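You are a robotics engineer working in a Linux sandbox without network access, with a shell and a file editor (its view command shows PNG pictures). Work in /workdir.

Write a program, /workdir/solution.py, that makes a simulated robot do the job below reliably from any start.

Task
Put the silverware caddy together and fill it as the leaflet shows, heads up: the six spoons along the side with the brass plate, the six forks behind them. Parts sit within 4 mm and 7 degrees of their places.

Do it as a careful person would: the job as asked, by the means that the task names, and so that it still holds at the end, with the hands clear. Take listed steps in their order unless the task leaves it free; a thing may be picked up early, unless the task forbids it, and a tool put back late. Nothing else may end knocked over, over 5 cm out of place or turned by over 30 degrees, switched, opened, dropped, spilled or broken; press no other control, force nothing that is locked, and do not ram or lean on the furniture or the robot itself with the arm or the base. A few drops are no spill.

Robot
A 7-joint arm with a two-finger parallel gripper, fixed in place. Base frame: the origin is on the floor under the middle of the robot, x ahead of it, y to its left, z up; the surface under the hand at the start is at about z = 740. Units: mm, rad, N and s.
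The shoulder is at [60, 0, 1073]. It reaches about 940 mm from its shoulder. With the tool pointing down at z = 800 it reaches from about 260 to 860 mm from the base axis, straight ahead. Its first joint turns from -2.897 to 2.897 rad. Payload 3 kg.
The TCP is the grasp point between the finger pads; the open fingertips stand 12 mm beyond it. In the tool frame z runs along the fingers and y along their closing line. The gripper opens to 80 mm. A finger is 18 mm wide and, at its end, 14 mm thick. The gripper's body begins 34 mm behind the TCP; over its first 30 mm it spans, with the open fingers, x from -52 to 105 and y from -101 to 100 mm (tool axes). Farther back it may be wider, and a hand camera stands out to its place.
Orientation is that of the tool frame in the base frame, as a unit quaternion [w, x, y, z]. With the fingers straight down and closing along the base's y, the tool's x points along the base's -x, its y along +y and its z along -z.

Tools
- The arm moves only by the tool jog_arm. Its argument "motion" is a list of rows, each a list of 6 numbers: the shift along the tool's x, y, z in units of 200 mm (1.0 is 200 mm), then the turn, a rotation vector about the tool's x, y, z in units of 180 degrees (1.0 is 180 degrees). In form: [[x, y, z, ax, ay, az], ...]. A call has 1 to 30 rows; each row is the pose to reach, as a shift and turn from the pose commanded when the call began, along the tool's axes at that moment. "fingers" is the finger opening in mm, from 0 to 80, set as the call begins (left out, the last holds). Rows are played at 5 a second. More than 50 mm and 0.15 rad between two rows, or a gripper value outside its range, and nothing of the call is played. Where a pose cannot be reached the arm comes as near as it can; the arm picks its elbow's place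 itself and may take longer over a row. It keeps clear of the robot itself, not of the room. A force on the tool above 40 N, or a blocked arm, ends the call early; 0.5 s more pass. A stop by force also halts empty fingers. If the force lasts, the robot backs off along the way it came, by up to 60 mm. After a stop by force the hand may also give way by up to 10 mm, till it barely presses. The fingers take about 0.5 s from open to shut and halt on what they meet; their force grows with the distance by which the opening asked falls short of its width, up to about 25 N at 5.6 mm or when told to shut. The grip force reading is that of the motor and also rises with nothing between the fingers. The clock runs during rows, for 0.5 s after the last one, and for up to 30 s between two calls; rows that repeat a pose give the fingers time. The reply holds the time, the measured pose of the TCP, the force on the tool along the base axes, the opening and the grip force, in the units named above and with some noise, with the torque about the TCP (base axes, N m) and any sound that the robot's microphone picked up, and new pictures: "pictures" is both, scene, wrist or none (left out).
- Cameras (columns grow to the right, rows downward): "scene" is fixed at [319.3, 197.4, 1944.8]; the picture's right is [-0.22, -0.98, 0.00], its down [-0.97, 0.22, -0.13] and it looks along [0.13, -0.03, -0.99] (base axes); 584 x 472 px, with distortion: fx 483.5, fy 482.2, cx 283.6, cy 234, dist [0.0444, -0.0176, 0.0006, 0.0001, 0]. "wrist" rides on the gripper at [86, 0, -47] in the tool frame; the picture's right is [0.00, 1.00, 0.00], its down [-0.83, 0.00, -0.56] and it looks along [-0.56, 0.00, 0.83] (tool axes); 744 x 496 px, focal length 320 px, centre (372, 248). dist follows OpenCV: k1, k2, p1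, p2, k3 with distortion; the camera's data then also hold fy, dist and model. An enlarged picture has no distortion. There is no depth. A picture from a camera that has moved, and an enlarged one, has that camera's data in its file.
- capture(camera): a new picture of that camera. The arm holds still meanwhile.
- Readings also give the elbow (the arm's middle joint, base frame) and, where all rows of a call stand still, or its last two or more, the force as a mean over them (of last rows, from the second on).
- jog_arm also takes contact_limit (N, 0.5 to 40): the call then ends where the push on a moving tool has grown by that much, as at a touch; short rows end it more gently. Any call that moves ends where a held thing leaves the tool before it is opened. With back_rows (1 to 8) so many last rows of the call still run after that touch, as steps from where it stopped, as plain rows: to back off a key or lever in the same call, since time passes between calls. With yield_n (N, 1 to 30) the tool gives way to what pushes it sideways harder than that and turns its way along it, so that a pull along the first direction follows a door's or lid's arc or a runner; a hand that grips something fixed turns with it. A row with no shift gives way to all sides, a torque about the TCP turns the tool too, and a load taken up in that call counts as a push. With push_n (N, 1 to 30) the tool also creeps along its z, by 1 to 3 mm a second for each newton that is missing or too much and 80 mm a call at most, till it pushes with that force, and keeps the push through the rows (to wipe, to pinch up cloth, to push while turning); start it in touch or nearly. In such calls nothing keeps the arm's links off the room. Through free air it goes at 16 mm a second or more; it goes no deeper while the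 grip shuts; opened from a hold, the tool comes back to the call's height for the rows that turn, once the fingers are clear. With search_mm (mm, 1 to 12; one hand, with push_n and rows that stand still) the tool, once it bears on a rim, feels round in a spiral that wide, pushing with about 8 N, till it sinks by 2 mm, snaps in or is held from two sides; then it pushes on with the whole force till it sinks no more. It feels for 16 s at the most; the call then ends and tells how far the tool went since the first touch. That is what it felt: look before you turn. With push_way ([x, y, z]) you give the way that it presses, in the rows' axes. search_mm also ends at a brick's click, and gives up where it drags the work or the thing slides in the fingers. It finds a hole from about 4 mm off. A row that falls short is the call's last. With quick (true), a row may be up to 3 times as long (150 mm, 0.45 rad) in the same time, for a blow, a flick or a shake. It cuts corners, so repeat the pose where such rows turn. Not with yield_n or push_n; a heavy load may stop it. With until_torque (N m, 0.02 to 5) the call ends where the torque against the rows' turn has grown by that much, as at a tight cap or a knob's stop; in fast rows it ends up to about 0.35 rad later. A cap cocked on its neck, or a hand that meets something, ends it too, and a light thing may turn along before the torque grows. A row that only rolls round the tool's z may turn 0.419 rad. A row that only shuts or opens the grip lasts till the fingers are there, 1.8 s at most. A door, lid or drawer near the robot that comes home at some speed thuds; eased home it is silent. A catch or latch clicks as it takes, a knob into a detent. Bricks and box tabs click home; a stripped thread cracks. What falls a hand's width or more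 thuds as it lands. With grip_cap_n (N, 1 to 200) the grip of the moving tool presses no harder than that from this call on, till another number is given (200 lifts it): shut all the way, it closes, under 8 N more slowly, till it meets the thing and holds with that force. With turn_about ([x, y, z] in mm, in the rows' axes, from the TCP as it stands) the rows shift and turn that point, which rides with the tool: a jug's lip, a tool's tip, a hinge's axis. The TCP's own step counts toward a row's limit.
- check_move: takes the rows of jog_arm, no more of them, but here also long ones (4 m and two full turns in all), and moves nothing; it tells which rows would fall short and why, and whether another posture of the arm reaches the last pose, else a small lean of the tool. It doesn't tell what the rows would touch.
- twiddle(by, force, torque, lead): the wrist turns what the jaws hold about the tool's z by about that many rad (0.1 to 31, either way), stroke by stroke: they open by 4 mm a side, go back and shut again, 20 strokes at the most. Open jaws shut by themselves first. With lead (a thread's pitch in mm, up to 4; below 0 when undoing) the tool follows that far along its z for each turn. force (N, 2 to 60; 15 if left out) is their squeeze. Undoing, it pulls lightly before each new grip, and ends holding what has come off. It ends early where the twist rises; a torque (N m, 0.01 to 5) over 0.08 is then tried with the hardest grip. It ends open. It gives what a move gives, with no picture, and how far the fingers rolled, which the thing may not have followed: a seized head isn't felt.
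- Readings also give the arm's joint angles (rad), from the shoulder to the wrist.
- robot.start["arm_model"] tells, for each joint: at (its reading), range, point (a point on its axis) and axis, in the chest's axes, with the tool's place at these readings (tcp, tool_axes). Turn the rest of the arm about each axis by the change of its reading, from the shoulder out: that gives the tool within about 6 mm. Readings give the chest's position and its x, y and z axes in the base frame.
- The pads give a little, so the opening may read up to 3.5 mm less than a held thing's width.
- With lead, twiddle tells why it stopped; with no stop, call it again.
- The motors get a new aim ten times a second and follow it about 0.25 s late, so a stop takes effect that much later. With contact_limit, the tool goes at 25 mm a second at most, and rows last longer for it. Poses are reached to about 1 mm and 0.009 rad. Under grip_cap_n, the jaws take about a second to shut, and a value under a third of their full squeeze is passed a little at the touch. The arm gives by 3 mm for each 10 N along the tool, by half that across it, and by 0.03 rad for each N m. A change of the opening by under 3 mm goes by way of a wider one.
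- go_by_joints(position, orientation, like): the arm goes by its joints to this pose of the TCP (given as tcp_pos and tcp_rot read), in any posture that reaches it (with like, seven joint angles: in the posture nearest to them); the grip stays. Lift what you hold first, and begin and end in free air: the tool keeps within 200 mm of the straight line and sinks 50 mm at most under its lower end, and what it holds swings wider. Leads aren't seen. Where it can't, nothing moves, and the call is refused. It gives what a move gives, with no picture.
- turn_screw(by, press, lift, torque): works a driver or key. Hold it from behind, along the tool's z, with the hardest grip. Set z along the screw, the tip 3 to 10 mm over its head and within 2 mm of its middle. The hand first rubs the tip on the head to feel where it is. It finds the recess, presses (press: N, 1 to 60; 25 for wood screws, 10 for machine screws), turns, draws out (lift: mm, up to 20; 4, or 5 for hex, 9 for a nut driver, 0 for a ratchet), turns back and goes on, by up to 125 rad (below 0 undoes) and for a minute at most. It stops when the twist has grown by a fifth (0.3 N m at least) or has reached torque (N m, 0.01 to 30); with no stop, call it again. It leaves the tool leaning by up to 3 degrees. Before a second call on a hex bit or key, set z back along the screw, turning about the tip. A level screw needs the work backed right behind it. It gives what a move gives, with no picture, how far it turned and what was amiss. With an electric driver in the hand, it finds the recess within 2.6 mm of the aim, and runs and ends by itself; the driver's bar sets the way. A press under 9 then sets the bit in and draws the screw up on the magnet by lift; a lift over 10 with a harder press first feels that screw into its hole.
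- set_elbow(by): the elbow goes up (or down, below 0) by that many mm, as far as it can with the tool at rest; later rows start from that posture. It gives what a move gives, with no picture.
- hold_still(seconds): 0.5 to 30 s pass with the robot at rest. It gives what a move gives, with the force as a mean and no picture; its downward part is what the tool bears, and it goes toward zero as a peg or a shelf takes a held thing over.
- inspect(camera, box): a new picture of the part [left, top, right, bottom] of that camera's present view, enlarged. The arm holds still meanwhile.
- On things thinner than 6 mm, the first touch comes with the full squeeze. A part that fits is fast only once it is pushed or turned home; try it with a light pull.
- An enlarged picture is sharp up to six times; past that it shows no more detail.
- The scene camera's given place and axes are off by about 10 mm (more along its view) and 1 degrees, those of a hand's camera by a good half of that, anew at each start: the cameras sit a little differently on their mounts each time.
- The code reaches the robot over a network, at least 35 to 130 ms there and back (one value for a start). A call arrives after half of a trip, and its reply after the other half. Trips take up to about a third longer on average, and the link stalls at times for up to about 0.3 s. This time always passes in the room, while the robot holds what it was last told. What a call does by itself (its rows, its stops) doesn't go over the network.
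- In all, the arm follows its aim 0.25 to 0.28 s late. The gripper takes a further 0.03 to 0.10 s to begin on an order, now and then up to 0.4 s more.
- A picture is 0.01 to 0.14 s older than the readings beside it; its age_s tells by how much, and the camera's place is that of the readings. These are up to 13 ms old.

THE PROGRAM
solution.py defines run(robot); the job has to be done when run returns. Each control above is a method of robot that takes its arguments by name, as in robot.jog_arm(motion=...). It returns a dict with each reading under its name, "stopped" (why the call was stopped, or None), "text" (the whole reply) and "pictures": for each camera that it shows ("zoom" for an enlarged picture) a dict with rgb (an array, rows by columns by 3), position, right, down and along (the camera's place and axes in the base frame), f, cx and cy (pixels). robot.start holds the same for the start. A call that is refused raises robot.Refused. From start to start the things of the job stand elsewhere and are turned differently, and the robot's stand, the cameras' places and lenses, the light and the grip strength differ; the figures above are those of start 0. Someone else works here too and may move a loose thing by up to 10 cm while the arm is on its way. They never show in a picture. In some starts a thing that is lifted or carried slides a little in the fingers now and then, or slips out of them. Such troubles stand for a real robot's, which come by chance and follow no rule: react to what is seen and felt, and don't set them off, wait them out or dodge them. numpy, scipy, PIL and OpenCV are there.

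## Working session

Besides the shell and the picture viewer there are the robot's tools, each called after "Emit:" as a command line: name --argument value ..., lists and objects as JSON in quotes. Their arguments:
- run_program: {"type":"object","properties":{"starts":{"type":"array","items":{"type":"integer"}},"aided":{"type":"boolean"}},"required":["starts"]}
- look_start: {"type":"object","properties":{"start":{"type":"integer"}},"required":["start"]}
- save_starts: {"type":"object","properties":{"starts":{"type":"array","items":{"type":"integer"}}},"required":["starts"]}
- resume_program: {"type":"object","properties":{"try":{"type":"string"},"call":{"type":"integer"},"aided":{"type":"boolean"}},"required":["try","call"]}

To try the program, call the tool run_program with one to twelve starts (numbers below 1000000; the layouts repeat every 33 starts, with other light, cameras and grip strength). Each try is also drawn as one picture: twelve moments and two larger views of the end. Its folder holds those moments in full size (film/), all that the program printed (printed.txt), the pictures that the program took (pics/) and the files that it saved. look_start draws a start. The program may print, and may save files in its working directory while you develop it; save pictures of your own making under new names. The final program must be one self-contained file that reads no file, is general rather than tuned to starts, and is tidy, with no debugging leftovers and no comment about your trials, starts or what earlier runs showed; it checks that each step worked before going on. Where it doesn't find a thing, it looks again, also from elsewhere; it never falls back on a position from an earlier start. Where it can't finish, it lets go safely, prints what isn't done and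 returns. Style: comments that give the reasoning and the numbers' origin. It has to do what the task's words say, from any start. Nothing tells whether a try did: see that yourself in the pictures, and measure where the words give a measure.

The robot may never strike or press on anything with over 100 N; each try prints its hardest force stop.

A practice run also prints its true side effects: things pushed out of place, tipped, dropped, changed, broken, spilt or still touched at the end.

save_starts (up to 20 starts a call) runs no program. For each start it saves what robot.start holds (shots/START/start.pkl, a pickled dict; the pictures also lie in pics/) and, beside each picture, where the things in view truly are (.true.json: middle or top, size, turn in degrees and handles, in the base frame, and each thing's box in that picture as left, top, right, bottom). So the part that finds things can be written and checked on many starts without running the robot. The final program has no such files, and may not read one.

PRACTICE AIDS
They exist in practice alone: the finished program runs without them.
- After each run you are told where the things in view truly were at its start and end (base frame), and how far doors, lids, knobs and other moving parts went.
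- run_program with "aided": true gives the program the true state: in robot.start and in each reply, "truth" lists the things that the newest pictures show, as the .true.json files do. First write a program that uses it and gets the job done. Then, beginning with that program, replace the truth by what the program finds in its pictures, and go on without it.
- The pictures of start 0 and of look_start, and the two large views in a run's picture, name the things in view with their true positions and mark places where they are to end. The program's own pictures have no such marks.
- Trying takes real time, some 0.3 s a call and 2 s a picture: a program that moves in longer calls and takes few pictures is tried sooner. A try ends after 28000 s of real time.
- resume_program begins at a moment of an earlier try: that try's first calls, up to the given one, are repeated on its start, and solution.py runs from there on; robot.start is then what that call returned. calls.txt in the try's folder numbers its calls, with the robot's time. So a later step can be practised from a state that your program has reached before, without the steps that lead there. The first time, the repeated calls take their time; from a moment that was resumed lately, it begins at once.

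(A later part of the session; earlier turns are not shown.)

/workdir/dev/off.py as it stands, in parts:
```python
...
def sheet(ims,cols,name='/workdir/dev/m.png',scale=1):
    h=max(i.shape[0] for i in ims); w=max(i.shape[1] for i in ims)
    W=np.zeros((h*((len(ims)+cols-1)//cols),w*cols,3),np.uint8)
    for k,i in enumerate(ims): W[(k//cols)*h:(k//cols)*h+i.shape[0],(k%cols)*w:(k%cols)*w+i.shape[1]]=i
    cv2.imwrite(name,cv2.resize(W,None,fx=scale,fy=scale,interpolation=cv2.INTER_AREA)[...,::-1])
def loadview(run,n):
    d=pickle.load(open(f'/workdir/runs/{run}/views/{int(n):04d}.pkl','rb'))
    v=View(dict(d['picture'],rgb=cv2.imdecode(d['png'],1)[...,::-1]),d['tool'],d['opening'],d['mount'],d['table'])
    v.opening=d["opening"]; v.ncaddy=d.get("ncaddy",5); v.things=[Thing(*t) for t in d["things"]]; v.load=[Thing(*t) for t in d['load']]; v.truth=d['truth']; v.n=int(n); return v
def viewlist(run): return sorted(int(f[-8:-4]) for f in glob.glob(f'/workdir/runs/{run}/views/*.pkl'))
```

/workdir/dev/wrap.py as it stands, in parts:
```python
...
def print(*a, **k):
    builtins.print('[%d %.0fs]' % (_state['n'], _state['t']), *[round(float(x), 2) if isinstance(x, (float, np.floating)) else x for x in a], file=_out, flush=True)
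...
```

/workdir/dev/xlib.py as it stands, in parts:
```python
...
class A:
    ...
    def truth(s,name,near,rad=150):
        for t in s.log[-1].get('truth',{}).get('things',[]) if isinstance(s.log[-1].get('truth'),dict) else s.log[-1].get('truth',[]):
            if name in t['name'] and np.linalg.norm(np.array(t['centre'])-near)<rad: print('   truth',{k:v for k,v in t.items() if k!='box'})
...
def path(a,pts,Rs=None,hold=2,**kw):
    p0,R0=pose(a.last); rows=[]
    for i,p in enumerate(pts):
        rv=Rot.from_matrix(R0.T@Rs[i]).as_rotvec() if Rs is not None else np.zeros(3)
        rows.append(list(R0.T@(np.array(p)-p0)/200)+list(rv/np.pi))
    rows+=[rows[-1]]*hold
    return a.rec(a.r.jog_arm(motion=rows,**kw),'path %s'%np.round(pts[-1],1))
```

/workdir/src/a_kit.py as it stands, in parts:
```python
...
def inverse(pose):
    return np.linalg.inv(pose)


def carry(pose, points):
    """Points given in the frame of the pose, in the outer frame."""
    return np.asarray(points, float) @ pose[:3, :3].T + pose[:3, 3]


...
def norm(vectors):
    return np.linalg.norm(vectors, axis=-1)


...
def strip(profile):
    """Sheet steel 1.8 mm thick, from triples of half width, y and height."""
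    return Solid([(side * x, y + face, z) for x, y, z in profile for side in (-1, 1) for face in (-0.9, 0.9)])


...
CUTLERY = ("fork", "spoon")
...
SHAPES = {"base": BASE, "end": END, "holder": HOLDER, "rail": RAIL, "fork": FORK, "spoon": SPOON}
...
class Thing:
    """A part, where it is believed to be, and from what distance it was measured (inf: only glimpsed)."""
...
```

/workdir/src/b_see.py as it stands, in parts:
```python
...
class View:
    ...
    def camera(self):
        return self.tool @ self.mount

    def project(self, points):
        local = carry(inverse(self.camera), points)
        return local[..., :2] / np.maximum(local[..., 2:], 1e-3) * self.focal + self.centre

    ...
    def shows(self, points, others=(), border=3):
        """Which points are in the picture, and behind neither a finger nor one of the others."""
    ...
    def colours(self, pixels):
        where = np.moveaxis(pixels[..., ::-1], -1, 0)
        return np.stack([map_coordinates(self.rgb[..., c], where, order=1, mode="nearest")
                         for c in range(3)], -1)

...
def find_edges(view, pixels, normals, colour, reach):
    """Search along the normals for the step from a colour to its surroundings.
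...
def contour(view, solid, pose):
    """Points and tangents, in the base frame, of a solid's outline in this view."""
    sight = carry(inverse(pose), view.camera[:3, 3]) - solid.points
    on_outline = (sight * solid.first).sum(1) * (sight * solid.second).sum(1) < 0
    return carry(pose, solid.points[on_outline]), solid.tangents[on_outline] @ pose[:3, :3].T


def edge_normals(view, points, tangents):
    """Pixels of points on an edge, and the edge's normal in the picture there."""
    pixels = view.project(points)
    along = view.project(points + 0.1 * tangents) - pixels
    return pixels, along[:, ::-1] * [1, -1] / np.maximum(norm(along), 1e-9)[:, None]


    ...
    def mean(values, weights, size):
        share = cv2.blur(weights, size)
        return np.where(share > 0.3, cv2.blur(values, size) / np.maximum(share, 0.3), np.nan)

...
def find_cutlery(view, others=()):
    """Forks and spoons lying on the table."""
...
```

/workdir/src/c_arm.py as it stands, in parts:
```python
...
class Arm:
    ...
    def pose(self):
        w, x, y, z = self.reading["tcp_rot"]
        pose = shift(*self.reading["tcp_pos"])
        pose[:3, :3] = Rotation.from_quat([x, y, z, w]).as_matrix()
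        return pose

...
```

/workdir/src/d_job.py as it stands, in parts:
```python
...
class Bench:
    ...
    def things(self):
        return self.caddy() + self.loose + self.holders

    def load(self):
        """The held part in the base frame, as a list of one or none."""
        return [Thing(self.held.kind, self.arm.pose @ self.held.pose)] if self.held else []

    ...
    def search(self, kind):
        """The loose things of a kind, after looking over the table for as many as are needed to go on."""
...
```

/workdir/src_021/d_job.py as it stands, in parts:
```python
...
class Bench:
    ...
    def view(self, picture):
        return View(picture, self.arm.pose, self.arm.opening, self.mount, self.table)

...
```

View /workdir/runs/023_start44/film.png

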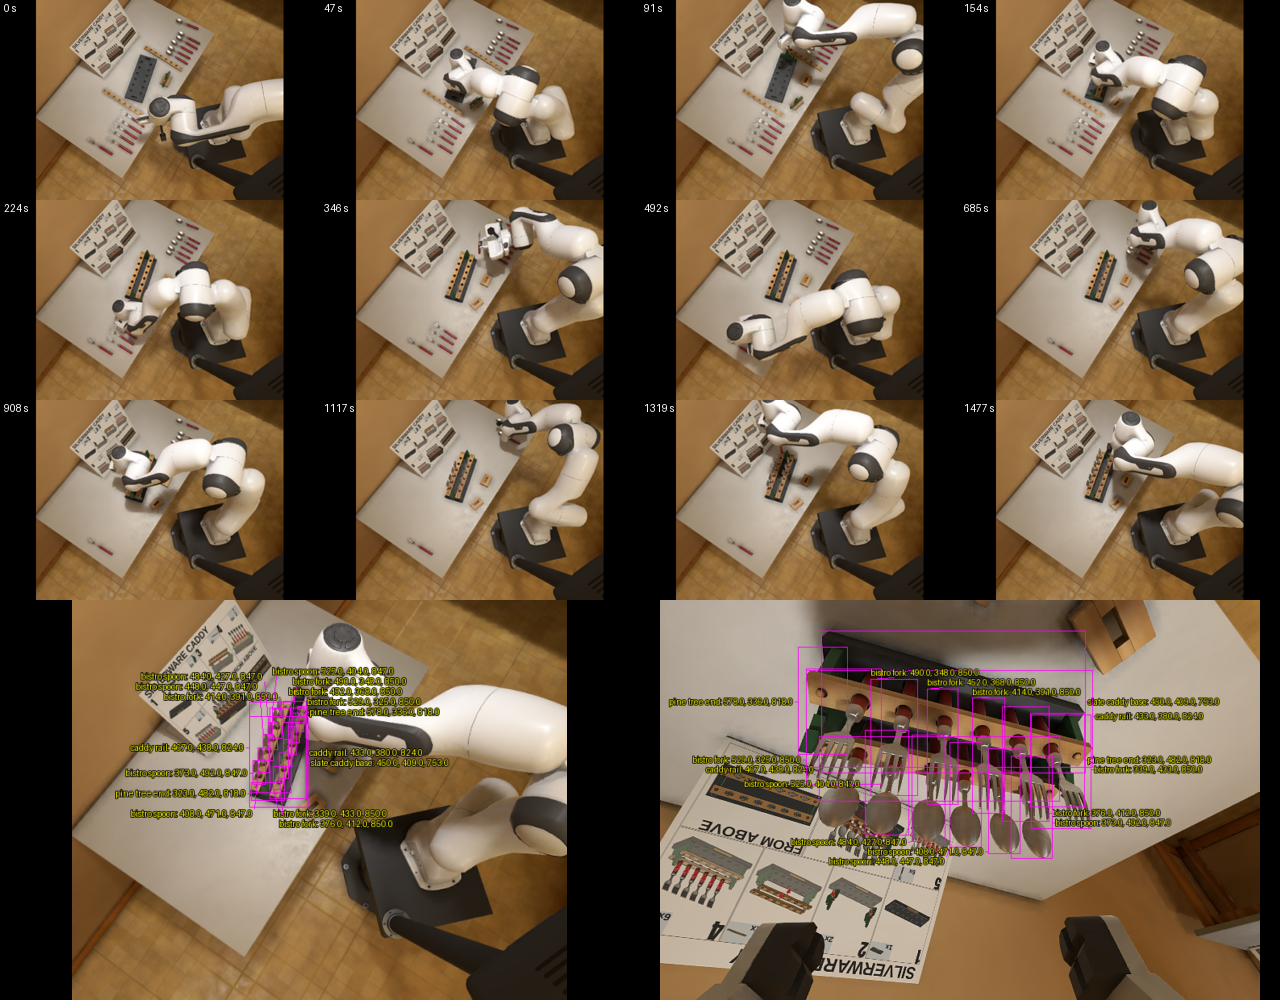

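```bash
cd /workdir; cat > dev/rep.py <<'E'
import sys,re,glob
W=int(sys.argv[2]) if len(sys.argv)>2 else 170; N=int(sys.argv[3]) if len(sys.argv)>3 else 8
for d in sorted(glob.glob(f'/workdir/runs/{sys.argv[1]}_start*'),key=lambda s:int(s.split('start')[1])):
    L=open(d+'/out.txt').read().splitlines(); F=[l for l in L if 'FITTED' in l]
    print('==',d.split('/')[-1],len(F),'fitted',sum('] search' in l for l in L),'searches',L[-1].split(']')[0] if L else '')
    n=0
    for i,l in enumerate(L):
        show='Trouble' in l or 'Traceback' in l or '] NOTE' in l
        m=re.search(r'held (\w+) (\d+) (\S+) .*\[(.*?)\]$',l.strip())
        if m and (max(abs(float(x)) for x in m[4].split())>4.5 or float(m[3])<0.55): show=True
        m=re.search(r'spy \w+ off \[(.*?)\]',l)
        if show:
            n+=1
            if n<=N: print('   ',l[:W])
    if n>N: print('    ...',n-N,'more')
E
python3 dev/rep.py 022 150 5; python3 dev/rep.py 023 150 6
```

```text
== 022_start0 9 fitted 0 searches [268 645s
    [225 584s] Trouble: the arm fell short of its aim.
    [231 592s] Trouble: the arm fell short of its aim.
    [237 601s] Trouble: the arm fell short of its aim.
    [243 609s] Trouble: the arm fell short of its aim.
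    [249 618s] Trouble: the arm fell short of its aim.
    ... 3 more
== 022_start3 16 fitted 4 searches [456 1219s
    [120 325s] held fork 64 0.58 [-0.91  1.89  4.21] [ 0.73 -2.07 -0.09] [-6.76 -0.18  4.49]
    [206 552s] held fork 64 0.7 [-3.72  2.7   5.57] [ 1.23  0.83 -0.11] [-1.3  -0.82  6.22]
    [392 1032s] held spoon 2 0.83 [-1.58  0.22  3.61] [-0.11  0.82  0.09] [-1.23  0.14  4.85]
== 022_start6 16 fitted 0 searches [438 1341s
    [58 176s] Trouble: the rail is not where it was.
    [141 435s] held fork 2 0.82 [-4.88  0.04  0.83] [-0.07 -1.13  0.44] [-5.34 -0.61 -0.91]
    [174 530s] held fork 2 0.78 [-1.42  0.1   1.84] [0.17 2.01 0.15] [-0.54 -0.21  4.88]
    [382 1186s] held spoon 2 0.77 [-0.23 -0.01  4.15] [-0.22  1.56  0.03] [0.46 0.05 6.52]
== 022_start11 16 fitted 0 searches [453 1304s
    [326 941s] held spoon 2 0.81 [-0.35  0.39  4.59] [ 0.19  1.68 -0.11] [0.41 0.47 7.17]
    [342 982s] held spoon 64 0.75 [1.59 0.78 6.94] [2.86 0.51 0.07] [ 3.07 -7.43  6.25]
    [400 1151s] held spoon 2 0.69 [0.66 0.36 4.07] [-0.39  1.64 -0.02] [1.35 0.56 6.53]
== 023_start33 13 fitted 0 searches [403 1102s
    [339 921s] Trouble: the arm fell short of its aim.
    [348 947s] Trouble: the arm fell short of its aim.
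    [357 973s] Trouble: the arm fell short of its aim.
    [366 1000s] Trouble: the arm fell short of its aim.
    [375 1026s] Trouble: the arm fell short of its aim.
    [384 1052s] Trouble: the arm fell short of its aim.
    ... 2 more
== 023_start34 16 fitted 0 searches [439 1271s
    [321 922s] held spoon 7 0.63 [-1.63 -0.28  3.59] [-0.69  1.48  0.33] [-0.98 -0.48  5.86]
== 023_start35 16 fitted 0 searches [449 1134s
== 023_start36 16 fitted 5 searches [453 1252s
    [22 70s] held end 55 0.79 [ 9.65 -0.44 22.25] [-0.02 19.18  0.05] [39.12 -0.4  17.12]
    [28 98s] held end 2 0.79 [-3.46 -0.46  2.69] [-0.3   6.28 -0.33] [ 8.   -0.17 -2.28]
    [73 217s] Trouble: the move was stopped in row 7: the held thing left the tool.
    [100 291s] held fork 2 0.74 [ 1.38 -0.4   0.32] [0.93 4.06 0.08] [ 3.27 -0.95  6.49]
    [378 1028s] held spoon 55 0.53 [-1.44  0.03  4.03] [0.69 2.63 0.14] [-0.24 -0.5   7.98]
== 023_start37 16 fitted 10 searches [464 1429s
== 023_start38 16 fitted 0 searches [412 1117s
== 023_start39 16 fitted 3 searches [451 1355s
== 023_start40 16 fitted 3 searches [454 1232s
== 023_start41 9 fitted 0 searches [364 1153s
    [258 665s] Trouble: no loose fork is to be seen.
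    [273 739s] Trouble: no loose fork is to be seen.
    [288 810s] Trouble: no loose fork is to be seen.
    [302 876s] Trouble: no loose fork is to be seen.
    [318 946s] Trouble: no loose fork is to be seen.
    [332 1016s] Trouble: no loose fork is to be seen.
    ... 2 more
== 023_start42 16 fitted 1 searches [404 1133s
== 023_start43 16 fitted 3 searches [458 1199s
== 023_start44 16 fitted 5 searches [470 1467s
```

```bash
cd /workdir; for s in 33 34 37 44; do echo == $s; grep pinch runs/023_start$s/out.txt | sed 's/.*\] \[//' | tr '\n' ' '; echo; done; cat runs/023_start44/printed.txt | head -20; head -5 runs/023_start44/calls.txt | cut -c1-300; nproc; free -g | head -2; df -h /workdir | tail -1; du -sh runs
```

```text
== 33
 30.  13.  -5. 129. -14.  32. -29.]  41.  13. -15. 129. -10.  32. -32.]  50.  14. -24. 128.  -6.  32. -35.]  63.  16. -37. 129.   1.  31. -40.]  67.  17. -41. 129.   4.  32. -42.]  48.  14. -22. 129.  -7.  32. -35.]   5.  15.  20. 125. -12.  40. -33.] -21.  21.  47. 123. -26.  43. -23.] -86. -44. 106. 121.  50.  54. -74.] 
== 34
  -4.   16.   36.  128.   -3.   31. -134.]   -3.   16.   35.  128.   -2.   31. -135.]   -2.   16.   34.  128.   -1.   31. -135.]    2.   15.   30.  128.    1.   31. -137.]    7.   15.   25.  128.    3.   31. -138.]   17.   14.   15.  128.    9.   31. -142.]   16.   16.   17.  124.   -4.   39. -131.]    9.   16.   25.  124.   -7.   39. -129.]    0.   18.   33.  124.  -11.   40. -126.]   -9.   20.   43.  123.  -18.   41. -121.]  -16.   23.   50.  123.  -23.   42. -118.]  -27.   31.   62.  122.  -35.   46. -110.] 
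== 37
  22.   24.   14.  112.    1.   34. -126.]   20.   25.   15.  112.    0.   35. -125.]   19.   25.   17.  112.   -1.   35. -124.]   17.   25.   19.  112.   -2.   35. -123.]   17.   25.   19.  112.   -3.   35. -123.]   17.   25.   19.  112.   -2.   35. -123.]   15.   28.   23.  106.  -13.   45. -115.]   12.   29.   26.  106.  -14.   46. -114.]    6.   30.   33.  106.  -20.   47. -111.]    2.   32.   37.  106.  -23.   48. -109.]   -3.   35.   44.  105.  -29.   49. -106.]   -8.   38.   50.  104.  -33.   52. -111.] 
== 44
 47.  14. -13. 127.  21.  33.  27.]  47.  14. -13. 127.  20.  33.  28.]  46.  14. -12. 127.  20.  33.  28.]  47.  14. -13. 128.  21.  33.  27.]  47.  14. -13. 128.  21.  33.  27.]  28.  15.   6. 123.   1.  40.  35.]  25.  15.   9. 124.   0.  39.  36.]  28.  15.   6. 124.   1.  40.  35.]  25.  15.  10. 124.  -0.  39.  36.]  18.  15.  16. 124.  -3.  39.  38.]  18.  16.  17. 124.  -3.  40.  38.]  28.  13.   5. 127.  15.  34.  23.] 
left: [] t 1466.8
1 3.8 s jog_arm
2 7.5 s jog_arm
3 11.8 s jog_arm
4 17.4 s jog_arm
5 21.3 s jog_arm
2
               total        used        free      shared  buff/cache   available
Mem:               3           0           3           0           0           3
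/dev/vda        252G  4.3G   77G   6% /
2.8G	runs
```

```bash
cd /workdir; python3 - <<'E'
import re,glob,numpy as np
rows={}
for d in sorted(glob.glob('runs/02[23]_start*')):
    for l in open(d+'/out.txt'):
        m=re.search(r"FITTED \('(\w+)', (\S+), (\S+)\) \[\('\w+', \[(.*?)\], (\S+), (\S+)\)\] \[(.*?)\] (\S+)",l)
        if m:
            t=np.array(eval(m[4])); p=np.array(m[7].split(),float); yaw=float(m[5])-float(m[8])
            a=np.radians(float(m[8])); e=t-p; e=[e[0]*np.cos(a)+e[1]*np.sin(a),-e[0]*np.sin(a)+e[1]*np.cos(a),e[2]]
            rows.setdefault(m[1],[]).append(e+[(yaw+45)%90-45,float(m[6])])
np.set_printoptions(precision=1,suppress=True)
for k,v in rows.items():
    v=np.array(v); print(k,len(v),'mean',v.mean(0),'sd',v.std(0),'min',v.min(0),'max',v.max(0))
E
```

```text
end 32 mean [-0.2  0.1 -0.3 -0.   0. ] sd [0.4 0.4 0.1 0.3 0. ] min [-0.9 -0.6 -0.5 -0.7  0. ] max [ 0.8  1.  -0.1  0.3  0. ]
rail 32 mean [-0.1  0.1 -0.3 -0.   0. ] sd [0.6 0.5 0.1 0.3 0. ] min [-1.  -1.1 -0.5 -0.7  0. ] max [ 1.1  1.2 -0.1  0.6  0. ]
fork 94 mean [ 0.   0.3  0.7 -0.1  0. ] sd [1.  0.9 0.1 0.4 0. ] min [-2.  -1.3  0.5 -0.9  0. ] max [2.1 2.1 0.9 1.6 0. ]
spoon 69 mean [-0.   0.4  0.4 -0.   0. ] sd [0.8 0.8 0.1 0.5 0.1] min [-1.7 -1.6  0.2 -0.8  0. ] max [1.9 2.  0.6 0.7 1. ]
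```

```bash
cd /workdir; cat > dev/t22.py <<'E'
exec(open('/workdir/dev/off.py').read())
import os
out=[]
for d in sorted(glob.glob('/workdir/runs/02[23]_start*')):
    run=os.path.basename(d); k=0
    for n in viewlist(run):
        v=loadview(run,n)
        if v.load or v.opening<70 or v.ncaddy==0 or not v.truth: continue
        k+=1
        if k%3 and not (run.endswith('41') and k<45): continue
        T=v.truth['things'] if isinstance(v.truth,dict) else v.truth
        T=[x for x in T if ('fork' in x['name'] or 'spoon' in x['name']) and x['centre'][2]<765]
        if not T: continue
        for t in find_cutlery(v,v.things[:v.ncaddy]):
            h=carry(t.pose,[0,0,94])
            x=min(T,key=lambda x:norm(np.array(x['centre'])-h))
            if norm(np.array(x['centre'])-h)>100: continue
            out.append(dict(run=run,n=n,pose=t.pose,kind=t.kind,dist=t.distance,scores=t.scores,true=x['name'].split()[-1],off=norm(np.array(x['centre'])-h)))
    print(run,len(out),flush=True)
    pickle.dump(out,open('/workdir/dev/cls.pkl','wb'))
E
time python3 dev/t22.py
```

```text
022_start0 25
022_start11 43
022_start3 70
022_start6 104
023_start33 137
023_start34 166
023_start35 191
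023_start36 222
023_start37 247
023_start38 274
023_start39 297
023_start40 322
023_start41 477
023_start42 498
023_start43 517
023_start44 539
real	5m55.445s
user	5m46.304s
sys	0m38.592s
```

```bash
cd /workdir; cat > dev/t23.py <<'E'
exec(open('/workdir/dev/off.py').read())
D=pickle.load(open('/workdir/dev/cls.pkl','rb'))
D=[d for d in D if d['off']<25]
print(len(D),'finite',sum(np.isfinite(d['dist']) for d in D))
cache={}
def gv(d):
    k=(d['run'],d['n'])
    if k not in cache: cache.clear(); cache[k]=loadview(*k)
    return cache[k]
ims={'fork':[],'spoon':[]}
for d in D:
    if not np.isfinite(d['dist']): continue
    v=gv(d)
    a,b=np.arange(-24,24.1,.5),np.arange(120,200,.5)
    grid=np.stack(np.broadcast_arrays(a[None],0,b[:,None]),-1)
    d['patch']=v.colours(v.project(carry(d['pose'],grid)))
D=[d for d in D if 'patch' in d]
pickle.dump(D,open('/workdir/dev/cls2.pkl','wb'))
bad=[d for d in D if d['kind']!=d['true']]
print(len(bad),[(d['run'][4:],d['true'],round(d['dist']),d['scores'].round(2)[2]) for d in bad])
rng=np.random.default_rng(0)
sel=bad[:13]+[D[i] for i in rng.permutation(len(D))[:52-len(bad[:13])]]
I=[]
for d in sel:
    im=np.ascontiguousarray(np.clip(d['patch'],0,255).astype(np.uint8)[::-1]); cv2.putText(im,'%s %d'%(d['true'][0],d['dist']),(2,12),0,.4,(0,255,0),1); I.append(im)
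sheet(I,13)
E
time python3 dev/t23.py
```

```text
521 finite 469
6 [('start6', 'fork', 470, np.float64(0.02)), ('start6', 'fork', 497, np.float64(0.01)), ('start6', 'fork', 573, np.float64(0.02)), ('start41', 'fork', 486, np.float64(0.04)), ('start41', 'fork', 268, np.float64(0.06)), ('start41', 'fork', 270, np.float64(0.03))]
real	0m8.406s
user	0m7.750s
sys	0m0.594s
```

View /workdir/dev/m.png

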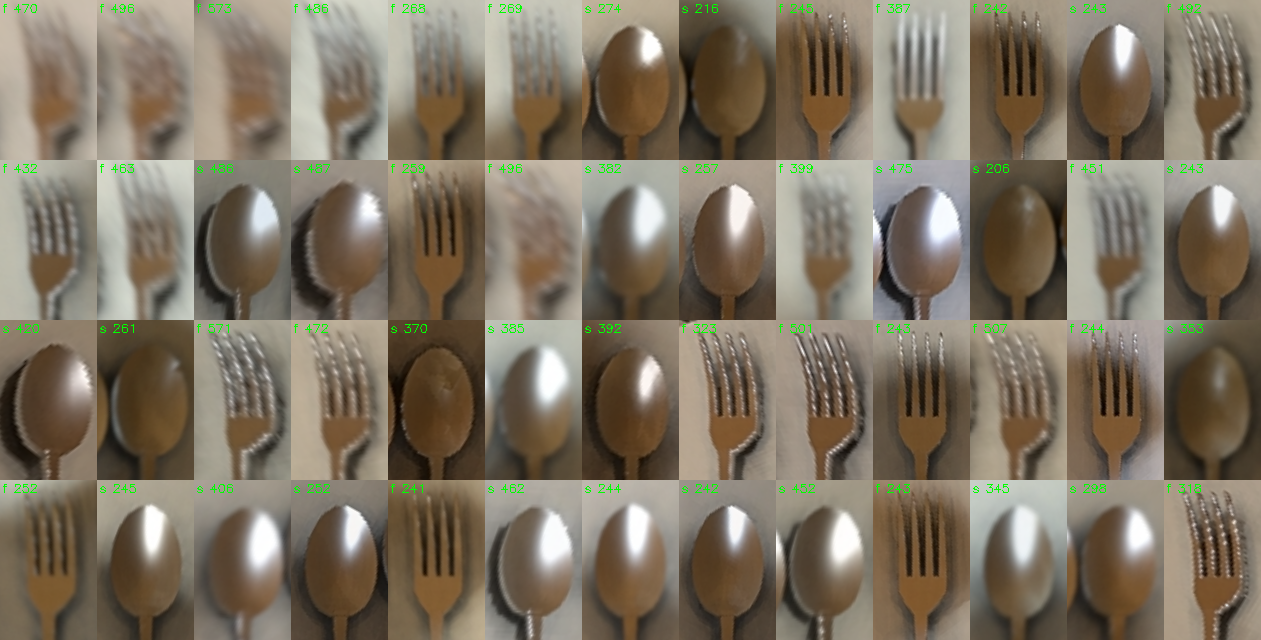

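```bash
cd /workdir; cat > dev/t24.py <<'E'
exec(open('/workdir/dev/off.py').read())
D=pickle.load(open('/workdir/dev/cls2.pkl','rb'))
cache={}
def gv(d):
    k=(d['run'],d['n'])
    if k not in cache: cache.clear(); cache[k]=loadview(*k)
    return cache[k]
def head(view,thing,cap,tol,zmax,solids):
    back,eye=inverse(thing.pose),view.camera[:3,3]; sh=[]
    for solid in solids:
        p,t=contour(view,solid,thing.pose)
        l=carry(back,p)
        keep=view.shows(p)&(abs(t@thing.pose[:3,2])>0.5)&(l[:,2]<zmax)
        if not keep.any(): continue
        o,c=find_edges(view,*edge_normals(view,p[keep],t[keep]),None,2.5)
        sh.append(np.minimum(c/cap,1)*(abs(o)<tol))
    return np.concatenate(sh).mean()
y=np.array([d['true']=='fork' for d in D]); dist=np.array([d['dist'] for d in D]); tn=np.array([d['scores'][2] for d in D])
for cap,tol,zmax in ((0.3,1.8,999),(0.3,1.8,160),(0.5,1.5,160),(0.5,1.5,168),(0.3,1.2,160)):
    F=np.array([[head(gv(d),Thing(k,d['pose']),cap,tol,zmax,SHAPES[k].solids[3:]) for k in CUTLERY] for d in D])
    s=F[:,0]-F[:,1]
    for name,m in (('near',dist<300),('far',dist>=300)):
        print(cap,tol,zmax,name,'fork',np.percentile(s[m&y],[0,2,10,50]),'spoon',np.percentile(s[m&~y],[100,98,90,50]),'err',((s>0)!=y)[m].sum(),'of',m.sum())
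    t=tn*np.minimum(dist,450)/18
    print('   bad ones',s[(t>1)!=y], 'tines spoon max',t[~y].max())
E
time python3 dev/t24.py
```

```text
0.3 1.8 999 near fork [-0.    0.06  0.12  0.33] spoon [-0.57 -0.59 -0.64 -0.76] err 1 of 200
0.3 1.8 999 far fork [-0.1  -0.08  0.1   0.42] spoon [ 0.1  -0.21 -0.31 -0.55] err 11 of 269
   bad ones [0.37 0.15 0.43 0.49 0.59 0.52] tines spoon max 0.8195951293070995
0.3 1.8 160 near fork [0.15 0.22 0.32 0.57] spoon [-0.6  -0.67 -0.72 -0.84] err 0 of 200
0.3 1.8 160 far fork [0.06 0.09 0.23 0.54] spoon [ 0.25 -0.09 -0.24 -0.55] err 2 of 269
   bad ones [0.48 0.39 0.58 0.55 0.78 0.74] tines spoon max 0.8195951293070995
0.5 1.5 160 near fork [0.08 0.15 0.23 0.46] spoon [-0.46 -0.48 -0.57 -0.71] err 0 of 200
0.5 1.5 160 far fork [-0.06  0.08  0.22  0.48] spoon [ 0.05 -0.05 -0.18 -0.5 ] err 2 of 269
   bad ones [0.48 0.35 0.48 0.51 0.62 0.68] tines spoon max 0.8195951293070995
0.5 1.5 168 near fork [0.01 0.09 0.18 0.37] spoon [-0.42 -0.46 -0.56 -0.67] err 0 of 200
0.5 1.5 168 far fork [-0.08  0.04  0.16  0.44] spoon [-0.01 -0.08 -0.21 -0.51] err 2 of 269
   bad ones [0.47 0.27 0.38 0.54 0.58 0.62] tines spoon max 0.8195951293070995
0.3 1.2 160 near fork [0.11 0.25 0.37 0.62] spoon [-0.6  -0.7  -0.75 -0.83] err 0 of 200
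0.3 1.2 160 far fork [-0.09 -0.02  0.18  0.43] spoon [-0.04 -0.09 -0.24 -0.6 ] err 3 of 269
   bad ones [0.48 0.21 0.42 0.21 0.81 0.78] tines spoon max 0.8195951293070995
real	0m37.465s
user	0m35.276s
sys	0m0.755s
```

```bash
cd /workdir; for d in runs/02[23]_start*; do echo "$(basename $d): $(grep -A1 'stop end\|stop rail' $d/out.txt | grep 'stop\|search' | sed 's/^\[[0-9]* [0-9]*s\] //; s/ -5.0//; s/stop //' | tr -s ' ' | tr '\n' '|' | cut -c1-420)"; done
```

```text
022_start0: end [ 0.03 -0.2 -0.7 ] [0.0, 0.06, 0.01]|end [ 0.7 0.18 -0.4 ] [-0.01, -0.03, 0.02]|rail [ 0.85 -0.55 0. ] [0.22, 0.02, 0.03]|rail [-0.22 -0.04 -0.2 ] [-0.14, 0.03, -0.05]|
022_start11: end [ 0.38 -0.2 -0.4 ] [0.06, -0.03, -0.01]|end [-0.46 0.55 0.64] [0.03, 0.0, -0.02]|rail [ 0.61 -0.13 -0.3 ] [0.02, 0.03, 0.0]|rail [0.32 0.09 0. ] [0.02, 0.07, 0.05]|
022_start3: end [ 0.18 0.4 -0.5 ] [-0.18, 0.16, -0.02]|end [ 0.68 0.57 -0.6 ] [-0.12, 0.11, 0.0]|rail [ 0.3 0.95 -0.1 ] [-0.06, -0.07, 0.03]|rail [-0.04 0.58 -0.3 ] [-0.07, -0.06, -0.03]|
022_start6: end [-0.25 0.5 -0.3 ] [0.0, 0.04, -0.03]|end [-0.29 0.11 -0.1 ] [0.03, -0.01, 0.01]|rail [-0.1 0.3 0. ] [-0.08, -0.11, -0.12]|rail [ 0.41 -0.29 0.1 ] [0.02, 0.16, 0.05]|
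023_start33: end [ 0.33 0.31 -0.5 ] [0.0, 0.0, 0.01]|end [-0.24 0.17 -0.5 ] [0.01, -0.03, 0.03]|rail [-0.16 -0.46 -0.2 ] [-0.03, 0.0, -0.06]|rail [ 0.24 -0.01 0.1 ] [-0.03, -0.05, 0.02]|
023_start34: end [ 0.69 0.5 -0.5 ] [-0.01, -0.02, -0.02]|end [-0.15 0.73 -0.6 ] [-0.06, 0.04, 0.02]|rail [-0. -0.05 -0.17] [0.09, 0.11, 0.07]|rail [-0.28 0.39 -0.3 ] [-0.03, -0.03, -0.01]|
023_start35: end [-0.21 0.17 -0.5 ] [-0.02, 0.06, -0.02]|end [ 0.07 -0.01 -0.5 ] [0.02, 0.0, -0.01]|rail [-0.13 -0.7 0.1 ] [0.09, 0.1, 0.12]|rail [ 0.76 0.23 -0. ] [0.03, 0.06, 0.0]|
023_start36: end [ 0.73 0.83 15.52] [0.02, 0.02, 0.01]|end [ 0.07 -0.06 12.77] [0.03, 0.01, 0.01]|end [0.43 0.76 0.01] [0.0, 0.03, -0.01]|rail [ 0.26 0.69 -0.1 ] [-0.01, -0.01, 0.02]|rail [ 0.48 0.6 -0.48] [0.01, 0.04, -0.02]|
023_start37: end [-0.03 -0.57 -0.6 ] [0.0, -0.02, -0.06]|end [ 0.19 -0.27 -0.5 ] [0.06, -0.01, -0.01]|rail [0.09 0.5 0.1 ] [0.07, 0.09, 0.06]|rail [0.78 0.25 0. ] [-0.05, 0.0, -0.03]|
023_start38: end [-0.18 -0.14 -0.5 ] [-0.01, 0.0, -0.01]|end [ 0.18 0.43 -0.4 ] [0.04, 0.01, 0.0]|rail [-0.4 -0.52 0.1 ] [-0.08, -0.07, 0.04]|rail [-0.1 0.68 0.1 ] [0.01, 0.02, 0.04]|
023_start39: end [ 0.06 0.14 -0.2 ] [0.02, -0.01, 0.0]|end [-0.78 0.68 -0.2 ] [-0.1, 0.0, -0.03]|rail [0.3 0.8 0.2] [0.03, 0.11, 0.06]|rail [-0.09 0.17 -0.3 ] [-0.04, -0.13, 0.06]|
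023_start40: end [ 0.06 0.12 -0.6 ] [0.0, 0.03, 0.01]|end [ 0.93 0.38 15.6 ] [0.0, 0.01, 0.0]|end [ 0.39 -0.83 -0.98] [0.04, 0.01, 0.02]|rail [-0.36 -0.17 -0.2 ] [-0.03, 0.02, 0.01]|rail [-0.14 0.45 0.2 ] [-0.01, 0.01, 0.03]|
023_start41: end [ 0.49 0.51 -0.7 ] [-0.04, -0.03, -0.02]|end [ 0.15 -0.38 -0.6 ] [-0.01, 0.02, -0.02]|rail [ 0.01 0.23 -0.21] [0.0, 0.0, -0.03]|rail [-0.41 0.51 0.11] [0.0, -0.03, 0.01]|
023_start42: end [-0.22 -0.1 14.2 ] [-0.07, 0.0, -0.04]|end [ 0.49 -0.13 -0.3 ] [0.0, -0.02, 0.0]|rail [0.26 0.05 0.1 ] [-0.04, -0.01, 0.02]|rail [0.22 0.28 0. ] [-0.02, 0.01, 0.01]|
023_start43: end [ 0.48 -0.23 14.3 ] [0.0, 0.02, 0.01]|end [-0.1 0.34 -0.2 ] [-0.02, -0.09, -0.02]|rail [-0.58 1.05 -0.1 ] [0.07, 0.04, 0.02]|rail [-0.21 0.88 0.1 ] [-0.02, -0.04, 0.04]|
023_start44: end [ 0.05 -0. -0.5 ] [0.02, 0.03, 0.0]|end [-0.46 -0.4 -0.61] [0.04, 0.01, -0.01]|rail [ 1.01 0.66 -0.11] [0.03, 0.04, -0.01]|rail [-0.33 -1.2 0. ] [0.0, -0.07, 0.0]|
```

```bash
cd /workdir; sed -n 1,40p runs/023_start43/out.txt | cut -c1-170; grep -n "search_mm" runs/023_start43/calls.log | cut -c1-400 | head -3
```

```text
[7 25s] calib 0.92 0.81 [464.69 562.8  766.  ] 127.18
[7 25s] brass [np.float64(0.9523274898529053), np.float64(0.1860949993133545)]
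[10 33s] table 0.2
[13 42s] choose 4.83 [ 0.  0. 90.] 57.64 -27.91
[14 48s] last look end 0.82 74 [ 0.17 -0.06  0.  ]
[19 56s] grasp end 11.5 [ 0.34 -0.5  -0.4 ]
[20 58s]    spy end off [ 0. -0. -0.] tilt 0 0 yaw -54.0 126 w 11.5
[21 62s]    spy end off [ 0. -0.  0.] tilt 0 0 yaw -143.0 37 w 11.8
[21 62s] held end 2 0.91 [ 1.14  0.02 -0.17] [ 0.01 -0.36  0.05] [ 0.57  0.   -0.17]
[24 65s]    spy end off [0. 0. 1.] tilt 0 0 yaw -143.0 37 w 11.8
[24 65s] stop end -5.0 [ 0.48 -0.23 14.3 ] [0.0, 0.02, 0.01]
[25 84s]    spy end off [ 0.  1. -2.] tilt 3 1 yaw -143.0 37 w 12.2
[25 84s] search [ 2.78 -3.33 -2.5 ]
[28 90s] confirm ('end', -147.0, 0.0) 0.95 119 [ 0.37 -0.44  0.  ]
[28 90s] FITTED ('end', -147.0, 0.0) [('end', [376.0, 680.0, 818.0], -143.0, 0)] [375.86 679.93 818.2 ] -52.82 real 111 cpu 10
[29 93s] choose 4.78 [ 0.  0. 90.] -67.42 -4.91
[30 99s] last look end 0.92 74 [-0.03 -0.27  0.  ]
[37 109s] grasp end 12.0 [-0.54 -0.33 -0.  ]
[38 110s]    spy end off [ 0.  0. -0.] tilt 0 0 yaw -12.0 168 w 12.0
[39 113s]    spy end off [ 0.  1. -0.] tilt 0 0 yaw 37.0 -143 w 11.8
[39 113s] held end 2 0.97 [ 0.96 -0.01  0.34] [-0.15 -0.18  0.07] [0.67 0.23 0.33]
[46 122s]    spy end off [0. 0. 0.] tilt 0 0 yaw 37.0 -143 w 11.8
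[46 122s] stop end -5.0 [-0.1   0.34 -0.2 ] [-0.02, -0.09, -0.02]
[49 127s] confirm ('end', 147.0, 0.0) 0.95 62 [0.05 0.1  0.  ]
[49 127s] FITTED ('end', 147.0, 0.0) [('end', [553.0, 446.0, 818.0], 37.0, 0)] [553.53 445.68 818.2 ] -52.82 real 153 cpu 13
[50 129s] choose 4.7 [ 0.   0.  14.5] 11.85 73.68
[51 136s] last look rail 0.97 294 [-0.72 -0.16  0.  ]
[54 140s] grasp rail 29.1 [ 0.5  -0.55  0.1 ]
[55 142s]    spy rail off [ 0. -0.  1.] tilt 0 0 yaw 46.0 46 w 29.1
[56 147s]    spy rail off [0. 0. 1.] tilt 0 0 yaw 127.0 127 w 29.1
[56 147s] held rail 2 0.88 [0.02 0.08 0.7 ] [ 0.33 -0.46  0.12] [-0.1  -0.    0.71]
[61 154s]    spy rail off [0. 0. 0.] tilt 0 0 yaw 127.0 127 w 29.1
[61 154s] stop rail -5.0 [-0.58  1.05 -0.1 ] [0.07, 0.04, 0.02]
[64 161s] confirm ('rail', 0.0, 34.0) 0.96 381 [-0.14  0.3   0.  ]
[64 161s] FITTED ('rail', 0.0, 34.0) [('rail', [491.0, 584.0, 824.0], 127.0, 0)] [491.78 583.35 824.2 ] -52.82 real 195 cpu 18
[65 164s] choose 4.8 [ 0.   0.  14.5] -29.87 72.03
[66 172s] last look rail 0.97 294 [-0.21 -0.35  0.  ]
[69 176s] grasp rail 29.2 [-0.67  0.2  -1.7 ]
[70 177s]    spy rail off [-0. -0. -0.] tilt 0 0 yaw 46.0 46 w 29.2
[71 183s]    spy rail off [-0.  1.  1.] tilt 0 0 yaw 127.0 127 w 29.2
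25:25 jog_arm 5 {'push_n': 8.0, 'search_mm': 4.0, 'push_way': [0.0, -0.0, 0.9999999999999999], 'pictures': 'wrist'} -> 83.6 [378.9, 676.8, 853.3] [0.005, -0.318, 0.948, 0.006] F [0.49, 0.58, 6.93] T [0.35, 0.15, 0.04] w 12.2 21.9  {'the tool went since the first touch': [2.7, -3.5, -1.9]}
214:214 jog_arm 5 {'push_n': 8.0, 'search_mm': 4.0, 'push_way': [-0.9849767173107645, 0.0027191461880969187, 0.17266578294415547], 'pictures': 'wrist'} -> 536.1 [365.1, 627.9, 842.7] [-0.077, 0.759, 0.083, 0.642] F [-0.92, -2.36, 7.21] T [0.07, 0.0, -0.01] w 14.3 22.3  {'the tool went since the first touch': [-0.1, -1.8, -2.5]}
376:376 jog_arm 5 {'push_n': 8.0, 'search_mm': 4.0, 'push_way': [-0.986142471155981, -0.0003119893923606565, 0.16590035938778078], 'pictures': 'wrist'} -> 980.4 [364.4, 627.2, 842.5] [-0.065, 0.756, 0.072, 0.647] F [-0.58, -0.61, 7.2] T [0.02, -0.1, -0.01] w 14.2 22.0  {'the tool went since the first touch': [0.2, -0.9, -2.3]}
```

```bash
cd /workdir; for d in runs/02[23]_start*; do grep -B1 "search_mm" $d/calls.log | grep -v '^--' | sed -E "s/.*-> [0-9.]+ \[[^]]*\] \[[^]]*\] //; s/stopped in row [0-9]+: //; s/'the tool went since the first touch'/went/" | cut -c1-110 | paste - - | sed "s/^/$(basename $d | cut -c10-) /" | tr -s ' ' | cut -c1-230; done; grep -h -B1 "\] search" runs/02[23]_start*/out.txt | grep -c search
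```

```text
3 F [0.1, -1.1, 1.6] T [-0.04, 0.02, -0.01] w 3.2 34.9 the force on the tool changed by as much as was aske {'st	F [-0.06, 0.1, 3.42] T [-0.04, 0.01, 0.03] w 3.2 34.8 it sank and bears again, or is held from two sides; {we
3 F [-0.2, -0.2, 0.8] T [-0.03, -0.01, 0.0] w 14.2 35.0 the force on the tool changed by as much as was ask {'st	F [-1.27, -0.96, 4.79] T [0.0, 0.07, 0.0] w 14.2 35.2 it sank and bears again, or is held from two sides; {we
3 F [-0.5, -0.5, 1.4] T [0.06, 0.07, 0.0] w 6.5 34.7 the force on the tool changed by as much as was ask {'stopp	F [-0.38, 0.68, 7.65] T [0.12, 0.0, 0.01] w 6.7 34.7 {went: [-0.2, -0.3, 0.4]}
3 F [0.5, -0.6, 1.2] T [-0.01, 0.04, 0.02] w 6.7 34.7 the force on the tool changed by as much as was aske {'sto	F [-0.48, 0.51, 7.63] T [0.03, -0.07, 0.01] w 6.6 34.9 {went: [0.0, 0.3, 0.1]}
36 F [-1.1, 0.1, 0.0] T [0.02, 0.02, 0.01] w 11.9 21.0 the force on the tool changed by as much as was aske {'sto	F [1.1, 0.87, 7.29] T [-0.19, 0.0, 0.0] w 11.9 21.3 {went: [0.2, -0.1, -2.1]}
36 F [-0.2, 0.2, -1.3] T [0.03, 0.01, 0.01] w 11.9 20.8 the force on the tool changed by as much as was aske {'st	F [-0.08, 0.33, 7.03] T [0.07, 0.17, 0.01] w 11.9 21.3 {went: [2.5, 4.1, 1.8]}
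36 F [0.2, 0.6, 0.2] T [0.0, 0.02, 0.0] w 14.1 21.2 the force on the tool changed by as much as was aske {'stoppe	F [-0.43, -0.27, 1.61] T [-0.04, -0.01, -0.04] w 14.1 20.9 it sank and bears again, or is held from two sides;
36 F [0.4, -0.1, 0.3] T [0.01, 0.03, 0.0] w 14.1 20.8 the force on the tool changed by as much as was aske {'stop	F [-0.4, -0.16, 1.76] T [0.03, 0.01, 0.02] w 14.1 21.0 it sank and bears again, or is held from two sides; {w
36 F [-0.2, -0.6, 1.0] T [0.02, 0.01, -0.01] w 14.4 21.1 the force on the tool changed by as much as was ask {'st	F [-0.44, -1.07, 3.7] T [-0.02, -0.01, 0.02] w 14.4 21.7 it sank and bears again, or is held from two sides; 
37 F [0.2, -1.0, -0.6] T [-0.01, 0.05, 0.02] w 14.1 41.9 the force on the tool changed by as much as was ask {'st	F [-0.76, -0.46, 7.22] T [0.1, -0.11, 0.04] w 14.1 42.3 {went: [-0.8, -0.4, -1.1]}
37 F [-0.8, -0.3, 0.3] T [-0.03, 0.01, 0.01] w 13.9 42.1 the force on the tool changed by as much as was ask {'st	F [-0.63, -0.9, 7.18] T [0.1, -0.2, -0.06] w 13.9 42.1 {went: [-0.9, -0.5, -1.1]}
37 F [0.3, -0.2, -0.2] T [-0.02, -0.02, -0.01] w 13.9 42.2 the force on the tool changed by as much as was aske {	F [-0.16, -0.25, 1.43] T [0.01, -0.01, 0.02] w 13.9 42.2 it sank and bears again, or is held from two sides; 
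37 F [-0.4, -1.1, -0.4] T [-0.03, 0.02, 0.03] w 14.0 42.2 the force on the tool changed by as much as was ask {'s	F [-1.32, -1.36, 5.36] T [-0.02, 0.03, 0.02] w 14.0 41.6 it sank and bears again, or is held from two sides; 
37 F [0.0, -0.1, 0.2] T [-0.01, -0.02, 0.02] w 14.0 42.0 the force on the tool changed by as much as was ask {'st	F [-1.14, -0.24, 7.28] T [0.1, -0.09, 0.02] w 14.0 41.8 {went: [-0.5, -0.4, -1.1]}
37 F [0.0, -0.6, 0.3] T [-0.05, 0.08, 0.03] w 14.1 41.7 the force on the tool changed by as much as was ask {'sto	F [-0.99, -0.33, 7.15] T [0.16, -0.19, -0.02] w 14.1 41.8 {went: [-0.7, -0.7, -1.2]}
37 F [-0.2, 0.0, 0.5] T [-0.02, 0.04, -0.03] w 14.2 42.1 the force on the tool changed by as much as was ask {'st	F [-0.62, -0.73, 7.13] T [0.14, -0.06, 0.0] w 14.2 42.2 {went: [-0.3, -0.6, -1.1]}
37 F [0.3, -0.3, -1.4] T [-0.05, 0.04, 0.02] w 14.2 41.9 the force on the tool changed by as much as was ask {'st	F [-0.25, -0.48, 7.25] T [0.16, -0.37, -0.02] w 14.2 41.9 {went: [-0.3, -0.5, -1.0]}
37 F [-1.4, -0.1, 0.6] T [-0.06, 0.09, 0.01] w 14.1 42.1 the force on the tool changed by as much as was ask {'st	F [-0.01, -0.76, 7.17] T [0.1, -0.18, -0.01] w 14.1 41.6 {went: [-0.5, -0.8, -1.1]}
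37 F [-0.4, -0.5, 1.1] T [-0.01, 0.07, 0.01] w 14.0 42.3 the force on the tool changed by as much as was ask {'st	F [-0.82, -1.26, 4.07] T [0.01, 0.03, 0.03] w 14.0 42.1 it sank and bears again, or is held from two sides; {
39 F [-0.3, -1.3, -0.4] T [-0.01, 0.0, -0.04] w 13.8 43.5 the force on the tool changed by as much as was ask {'s	F [-1.01, -0.69, 7.29] T [0.12, -0.1, 0.0] w 13.9 43.0 {went: [-0.7, -0.8, -1.3]}
39 F [0.4, -0.2, -0.2] T [-0.03, 0.0, -0.02] w 13.9 42.8 the force on the tool changed by as much as was ask {'st	F [-0.87, -1.3, 4.39] T [0.04, -0.04, 0.0] w 13.9 43.4 it sank and bears again, or is held from two sides; {w
39 F [0.1, 0.2, -0.4] T [0.0, 0.02, 0.0] w 13.9 43.0 the force on the tool changed by as much as was ask {'stoppe	F [-0.6, -0.75, 7.2] T [0.11, -0.13, 0.03] w 14.0 43.4 {went: [-0.3, -0.3, -1.3]}
40 F [-1.0, -0.4, 0.7] T [0.0, 0.01, 0.0] w 11.8 21.3 the force on the tool changed by as much as was aske {'stop	F [-1.11, -0.25, 7.18] T [0.05, 0.15, 0.02] w 11.9 20.6 {went: [2.0, 3.0, -2.7], 'stops so far': '1, the hard
40 F [-0.6, 0.0, -0.4] T [0.04, 0.03, -0.01] w 14.4 20.8 the force on the tool changed by as much as was aske {'s	F [-0.11, -1.01, 5.72] T [-0.11, -0.08, 0.01] w 14.5 20.7 {went: [-0.4, 0.6, -2.6], 'stops so far': '1, the h
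40 F [-1.2, 0.3, -0.6] T [0.01, 0.02, 0.0] w 14.5 20.9 the force on the tool changed by as much as was ask {'stop	F [-0.68, -2.05, 7.17] T [0.08, -0.11, 0.0] w 14.5 21.3 {went: [-1.3, -1.5, -2.9], 'stops so far': '1, the ha
42 F [-0.4, -0.5, 1.2] T [-0.07, 0.0, -0.04] w 11.7 34.8 the force on the tool changed by as much as was aske {'s	F [-0.79, -1.14, 3.67] T [0.0, -0.02, -0.04] w 11.7 34.9 it sank and bears again, or is held from two sides; 
43 F [-0.7, -0.9, 0.3] T [0.0, 0.02, 0.01] w 11.8 22.4 the force on the tool changed by as much as was aske {'sto	F [0.49, 0.58, 6.93] T [0.35, 0.15, 0.04] w 12.2 21.9 {went: [2.7, -3.5, -1.9]}
43 F [-1.1, -0.1, -0.6] T [-0.01, 0.02, 0.02] w 14.3 21.6 the force on the tool changed by as much as was ask {'s	F [-0.92, -2.36, 7.21] T [0.07, 0.0, -0.01] w 14.3 22.3 {went: [-0.1, -1.8, -2.5]}
43 F [-0.4, -0.4, -0.4] T [-0.05, 0.04, 0.0] w 14.1 21.6 the force on the tool changed by as much as was ask {'st	F [-0.58, -0.61, 7.2] T [0.02, -0.1, -0.01] w 14.2 22.0 {went: [0.2, -0.9, -2.3]}
44 F [0.0, -0.1, -0.6] T [-0.01, -0.01, 0.01] w 14.1 41.6 the force on the tool changed by as much as was aske {'	F [-1.39, -0.34, 5.68] T [-0.09, 0.02, 0.01] w 14.1 41.7 {went: [-0.6, 0.6, -1.1]}
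44 F [0.4, -0.5, -0.5] T [-0.03, 0.01, 0.0] w 14.2 42.5 the force on the tool changed by as much as was aske {'st	F [-0.44, -0.3, 1.52] T [-0.03, 0.0, 0.01] w 14.2 41.8 it sank and bears again, or is held from two sides; {w
44 F [0.0, -0.2, -0.4] T [-0.07, 0.01, 0.01] w 13.8 42.2 the force on the tool changed by as much as was ask {'st	F [-1.45, -0.77, 7.08] T [-0.02, 0.09, -0.01] w 13.8 42.2 {went: [-0.7, -0.2, -1.5]}
44 F [0.3, 0.3, -0.3] T [-0.02, -0.03, 0.02] w 13.8 42.2 the force on the tool changed by as much as was ask {'st	F [-0.63, -0.63, 7.19] T [0.07, -0.11, -0.02] w 13.8 41.7 {went: [-0.4, -0.7, -1.6]}
44 F [-0.4, 0.7, 0.0] T [0.0, 0.0, -0.02] w 13.8 42.2 the force on the tool changed by as much as was ask {'stopp	F [-1.75, -0.59, 7.13] T [0.16, -0.06, -0.01] w 13.8 41.3 {went: [-0.4, -0.3, -1.4]}
34
```

```bash
cd /workdir; for s in 37 39 44; do grep -B3 "\] search" runs/023_start$s/out.txt | grep -v "^--\|spy" | grep "stop\|search" | sed 's/^\[[0-9]* [0-9]*s\] //' | tr -s ' '| paste - - | cut -c1-120; done; grep -h "stop fork\|stop spoon" runs/023_start35/out.txt | head -8;  grep -B8 -A3 "\] search" runs/023_start37/out.txt | head -14 | cut -c1-150
```

```text
stop fork 2.96 [ 0.09 -0.18 9.5 ] [-0.01, 0.05, 0.02]	search [-0.91 -0.38 -0.7 ]
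stop fork 3.02 [0.29 0.36 9.36] [-0.03, 0.01, 0.01]	search [-0.61 0.36 -0.94]
stop fork 3.13 [ 0.47 -0.28 73.17] [-0.02, -0.02, -0.01]	search [ 1.07 -0.48 0.07]
stop fork 3.38 [ 0.81 -0.2 10.02] [-0.03, 0.02, 0.03]	search [ 0.01 -0.5 0.32]
stop fork 3.36 [ 0.14 -0.77 9.41] [-0.01, -0.02, 0.02]	search [-0.16 -1.07 -0.89]
stop spoon 3.2 [ 0.2 -0.24 10.03] [-0.05, 0.08, 0.03]	search [-0.9 -0.84 -0.17]
stop spoon 3.63 [ 0.17 0.69 10.44] [-0.02, 0.04, -0.03]	search [-0.23 0.09 -0.06]
stop spoon 4.65 [-0.89 0.53 10.77] [-0.05, 0.04, 0.02]	search [-0.79 -0.77 0.67]
stop spoon 3.35 [-0.12 0.93 9.17] [-0.06, 0.09, 0.01]	search [-0.72 -0.77 -0.93]
stop spoon 4.23 [ 0.27 0.34 11.06] [-0.01, 0.07, 0.01]	search [-0.13 0.14 1.56]
stop fork 4.13 [ 0.38 1.19 10.32] [-0.01, 0.0, -0.04]	search [ 0.18 -0.21 -0.48]
stop fork 4.24 [ 0.63 0.63 10.64] [-0.03, 0.0, -0.02]	search [0.73 0.63 0.94]
stop spoon 2.97 [0.45 0.76 9.78] [0.0, 0.02, 0.0]	search [ 0.25 0.46 -0.82]
stop fork 3.15 [ 0.52 0.23 73.61] [-0.01, -0.01, 0.01]	search [-0.38 -0.27 -0.79]
stop fork 1.52 [ 0.26 0.45 74.06] [-0.03, 0.01, 0.0]	search [1.16 1.35 0.66]
stop spoon 3.05 [ 0.25 0.86 10.05] [-0.07, 0.01, 0.01]	search [-0.25 0.36 -0.85]
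stop spoon 3.55 [0.61 0.27 9.8 ] [-0.02, -0.03, 0.02]	search [-0.09 -0.33 -0.8 ]
stop fork 4.97 [ 0.83 -0.4 11.39] [0.0, 0.0, -0.02]	search [ 0.43 -0.9 0.69]
[89 213s] stop fork 3.77 [-0.37 -0.27  4.17] [0.11, 0.06, 0.01]
[103 244s] stop fork 1.0 [ 0.17 -1.12  1.34] [0.0, -0.03, 0.01]
[118 282s] stop fork 4.34 [0.25 0.05 4.33] [0.1, 0.09, 0.02]
[129 311s] stop fork 1.0 [ 0.27 -0.55  1.91] [0.01, 0.03, 0.01]
[147 352s] stop fork 4.47 [-0.23  0.4   5.06] [0.03, 0.03, 0.03]
[159 381s] stop fork 1.0 [ 0.16 -0.3   1.84] [-0.01, 0.04, -0.03]
[172 418s] stop fork 3.97 [0.21 0.44 4.65] [0.02, 0.02, 0.01]
[183 446s] stop fork 1.0 [0.08 0.7  1.4 ] [-0.01, -0.03, 0.02]
[79 200s]    spy fork off [-1.  0. -0.] tilt 90 90 yaw -43.0 -43 w 14.1
[80 208s]    spy fork off [-1.  0.  0.] tilt 57 57 yaw 159.0 159 w 14.1
[81 214s]    spy fork off [-1. -0.  1.] tilt 0 0 yaw -21.0 -21 w 14.1
[82 215s] held fork 2 0.76 [-1.02  0.01 -0.31] [ 0.09 -0.82 -0.03] [-1.35  0.01 -1.56]
[83 217s]    spy fork off [0. 0. 1.] tilt 1 0 yaw -21.0 -21 w 14.1
[87 225s]    spy fork off [0. 0. 1.] tilt 1 0 yaw -22.0 -22 w 14.1
[87 225s] stop fork 2.96 [ 0.09 -0.18  9.5 ] [-0.01, 0.05, 0.02]
[88 243s]    spy fork off [1. 0. 1.] tilt 1 1 yaw -20.0 -21 w 14.1
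[88 243s] search [-0.91 -0.38 -0.7 ]
[95 264s] grasp fork 3.1 [ 0.5  -0.16 -0.68]
[95 264s] pinch 107.19 [-0.3, 0.0, -0.4] [-0.04, -0.01, -0.01] [  22.   24.   14.  112.    1.   34. -126.]
[96 267s]    spy fork off [ 0. -0. -2.] tilt 1 0 yaw -21.0 -21 w 3.1
--
[141 389s]    spy fork off [-1. -0.  0.] tilt 57 57 yaw 161.0 160 w 13.9
```

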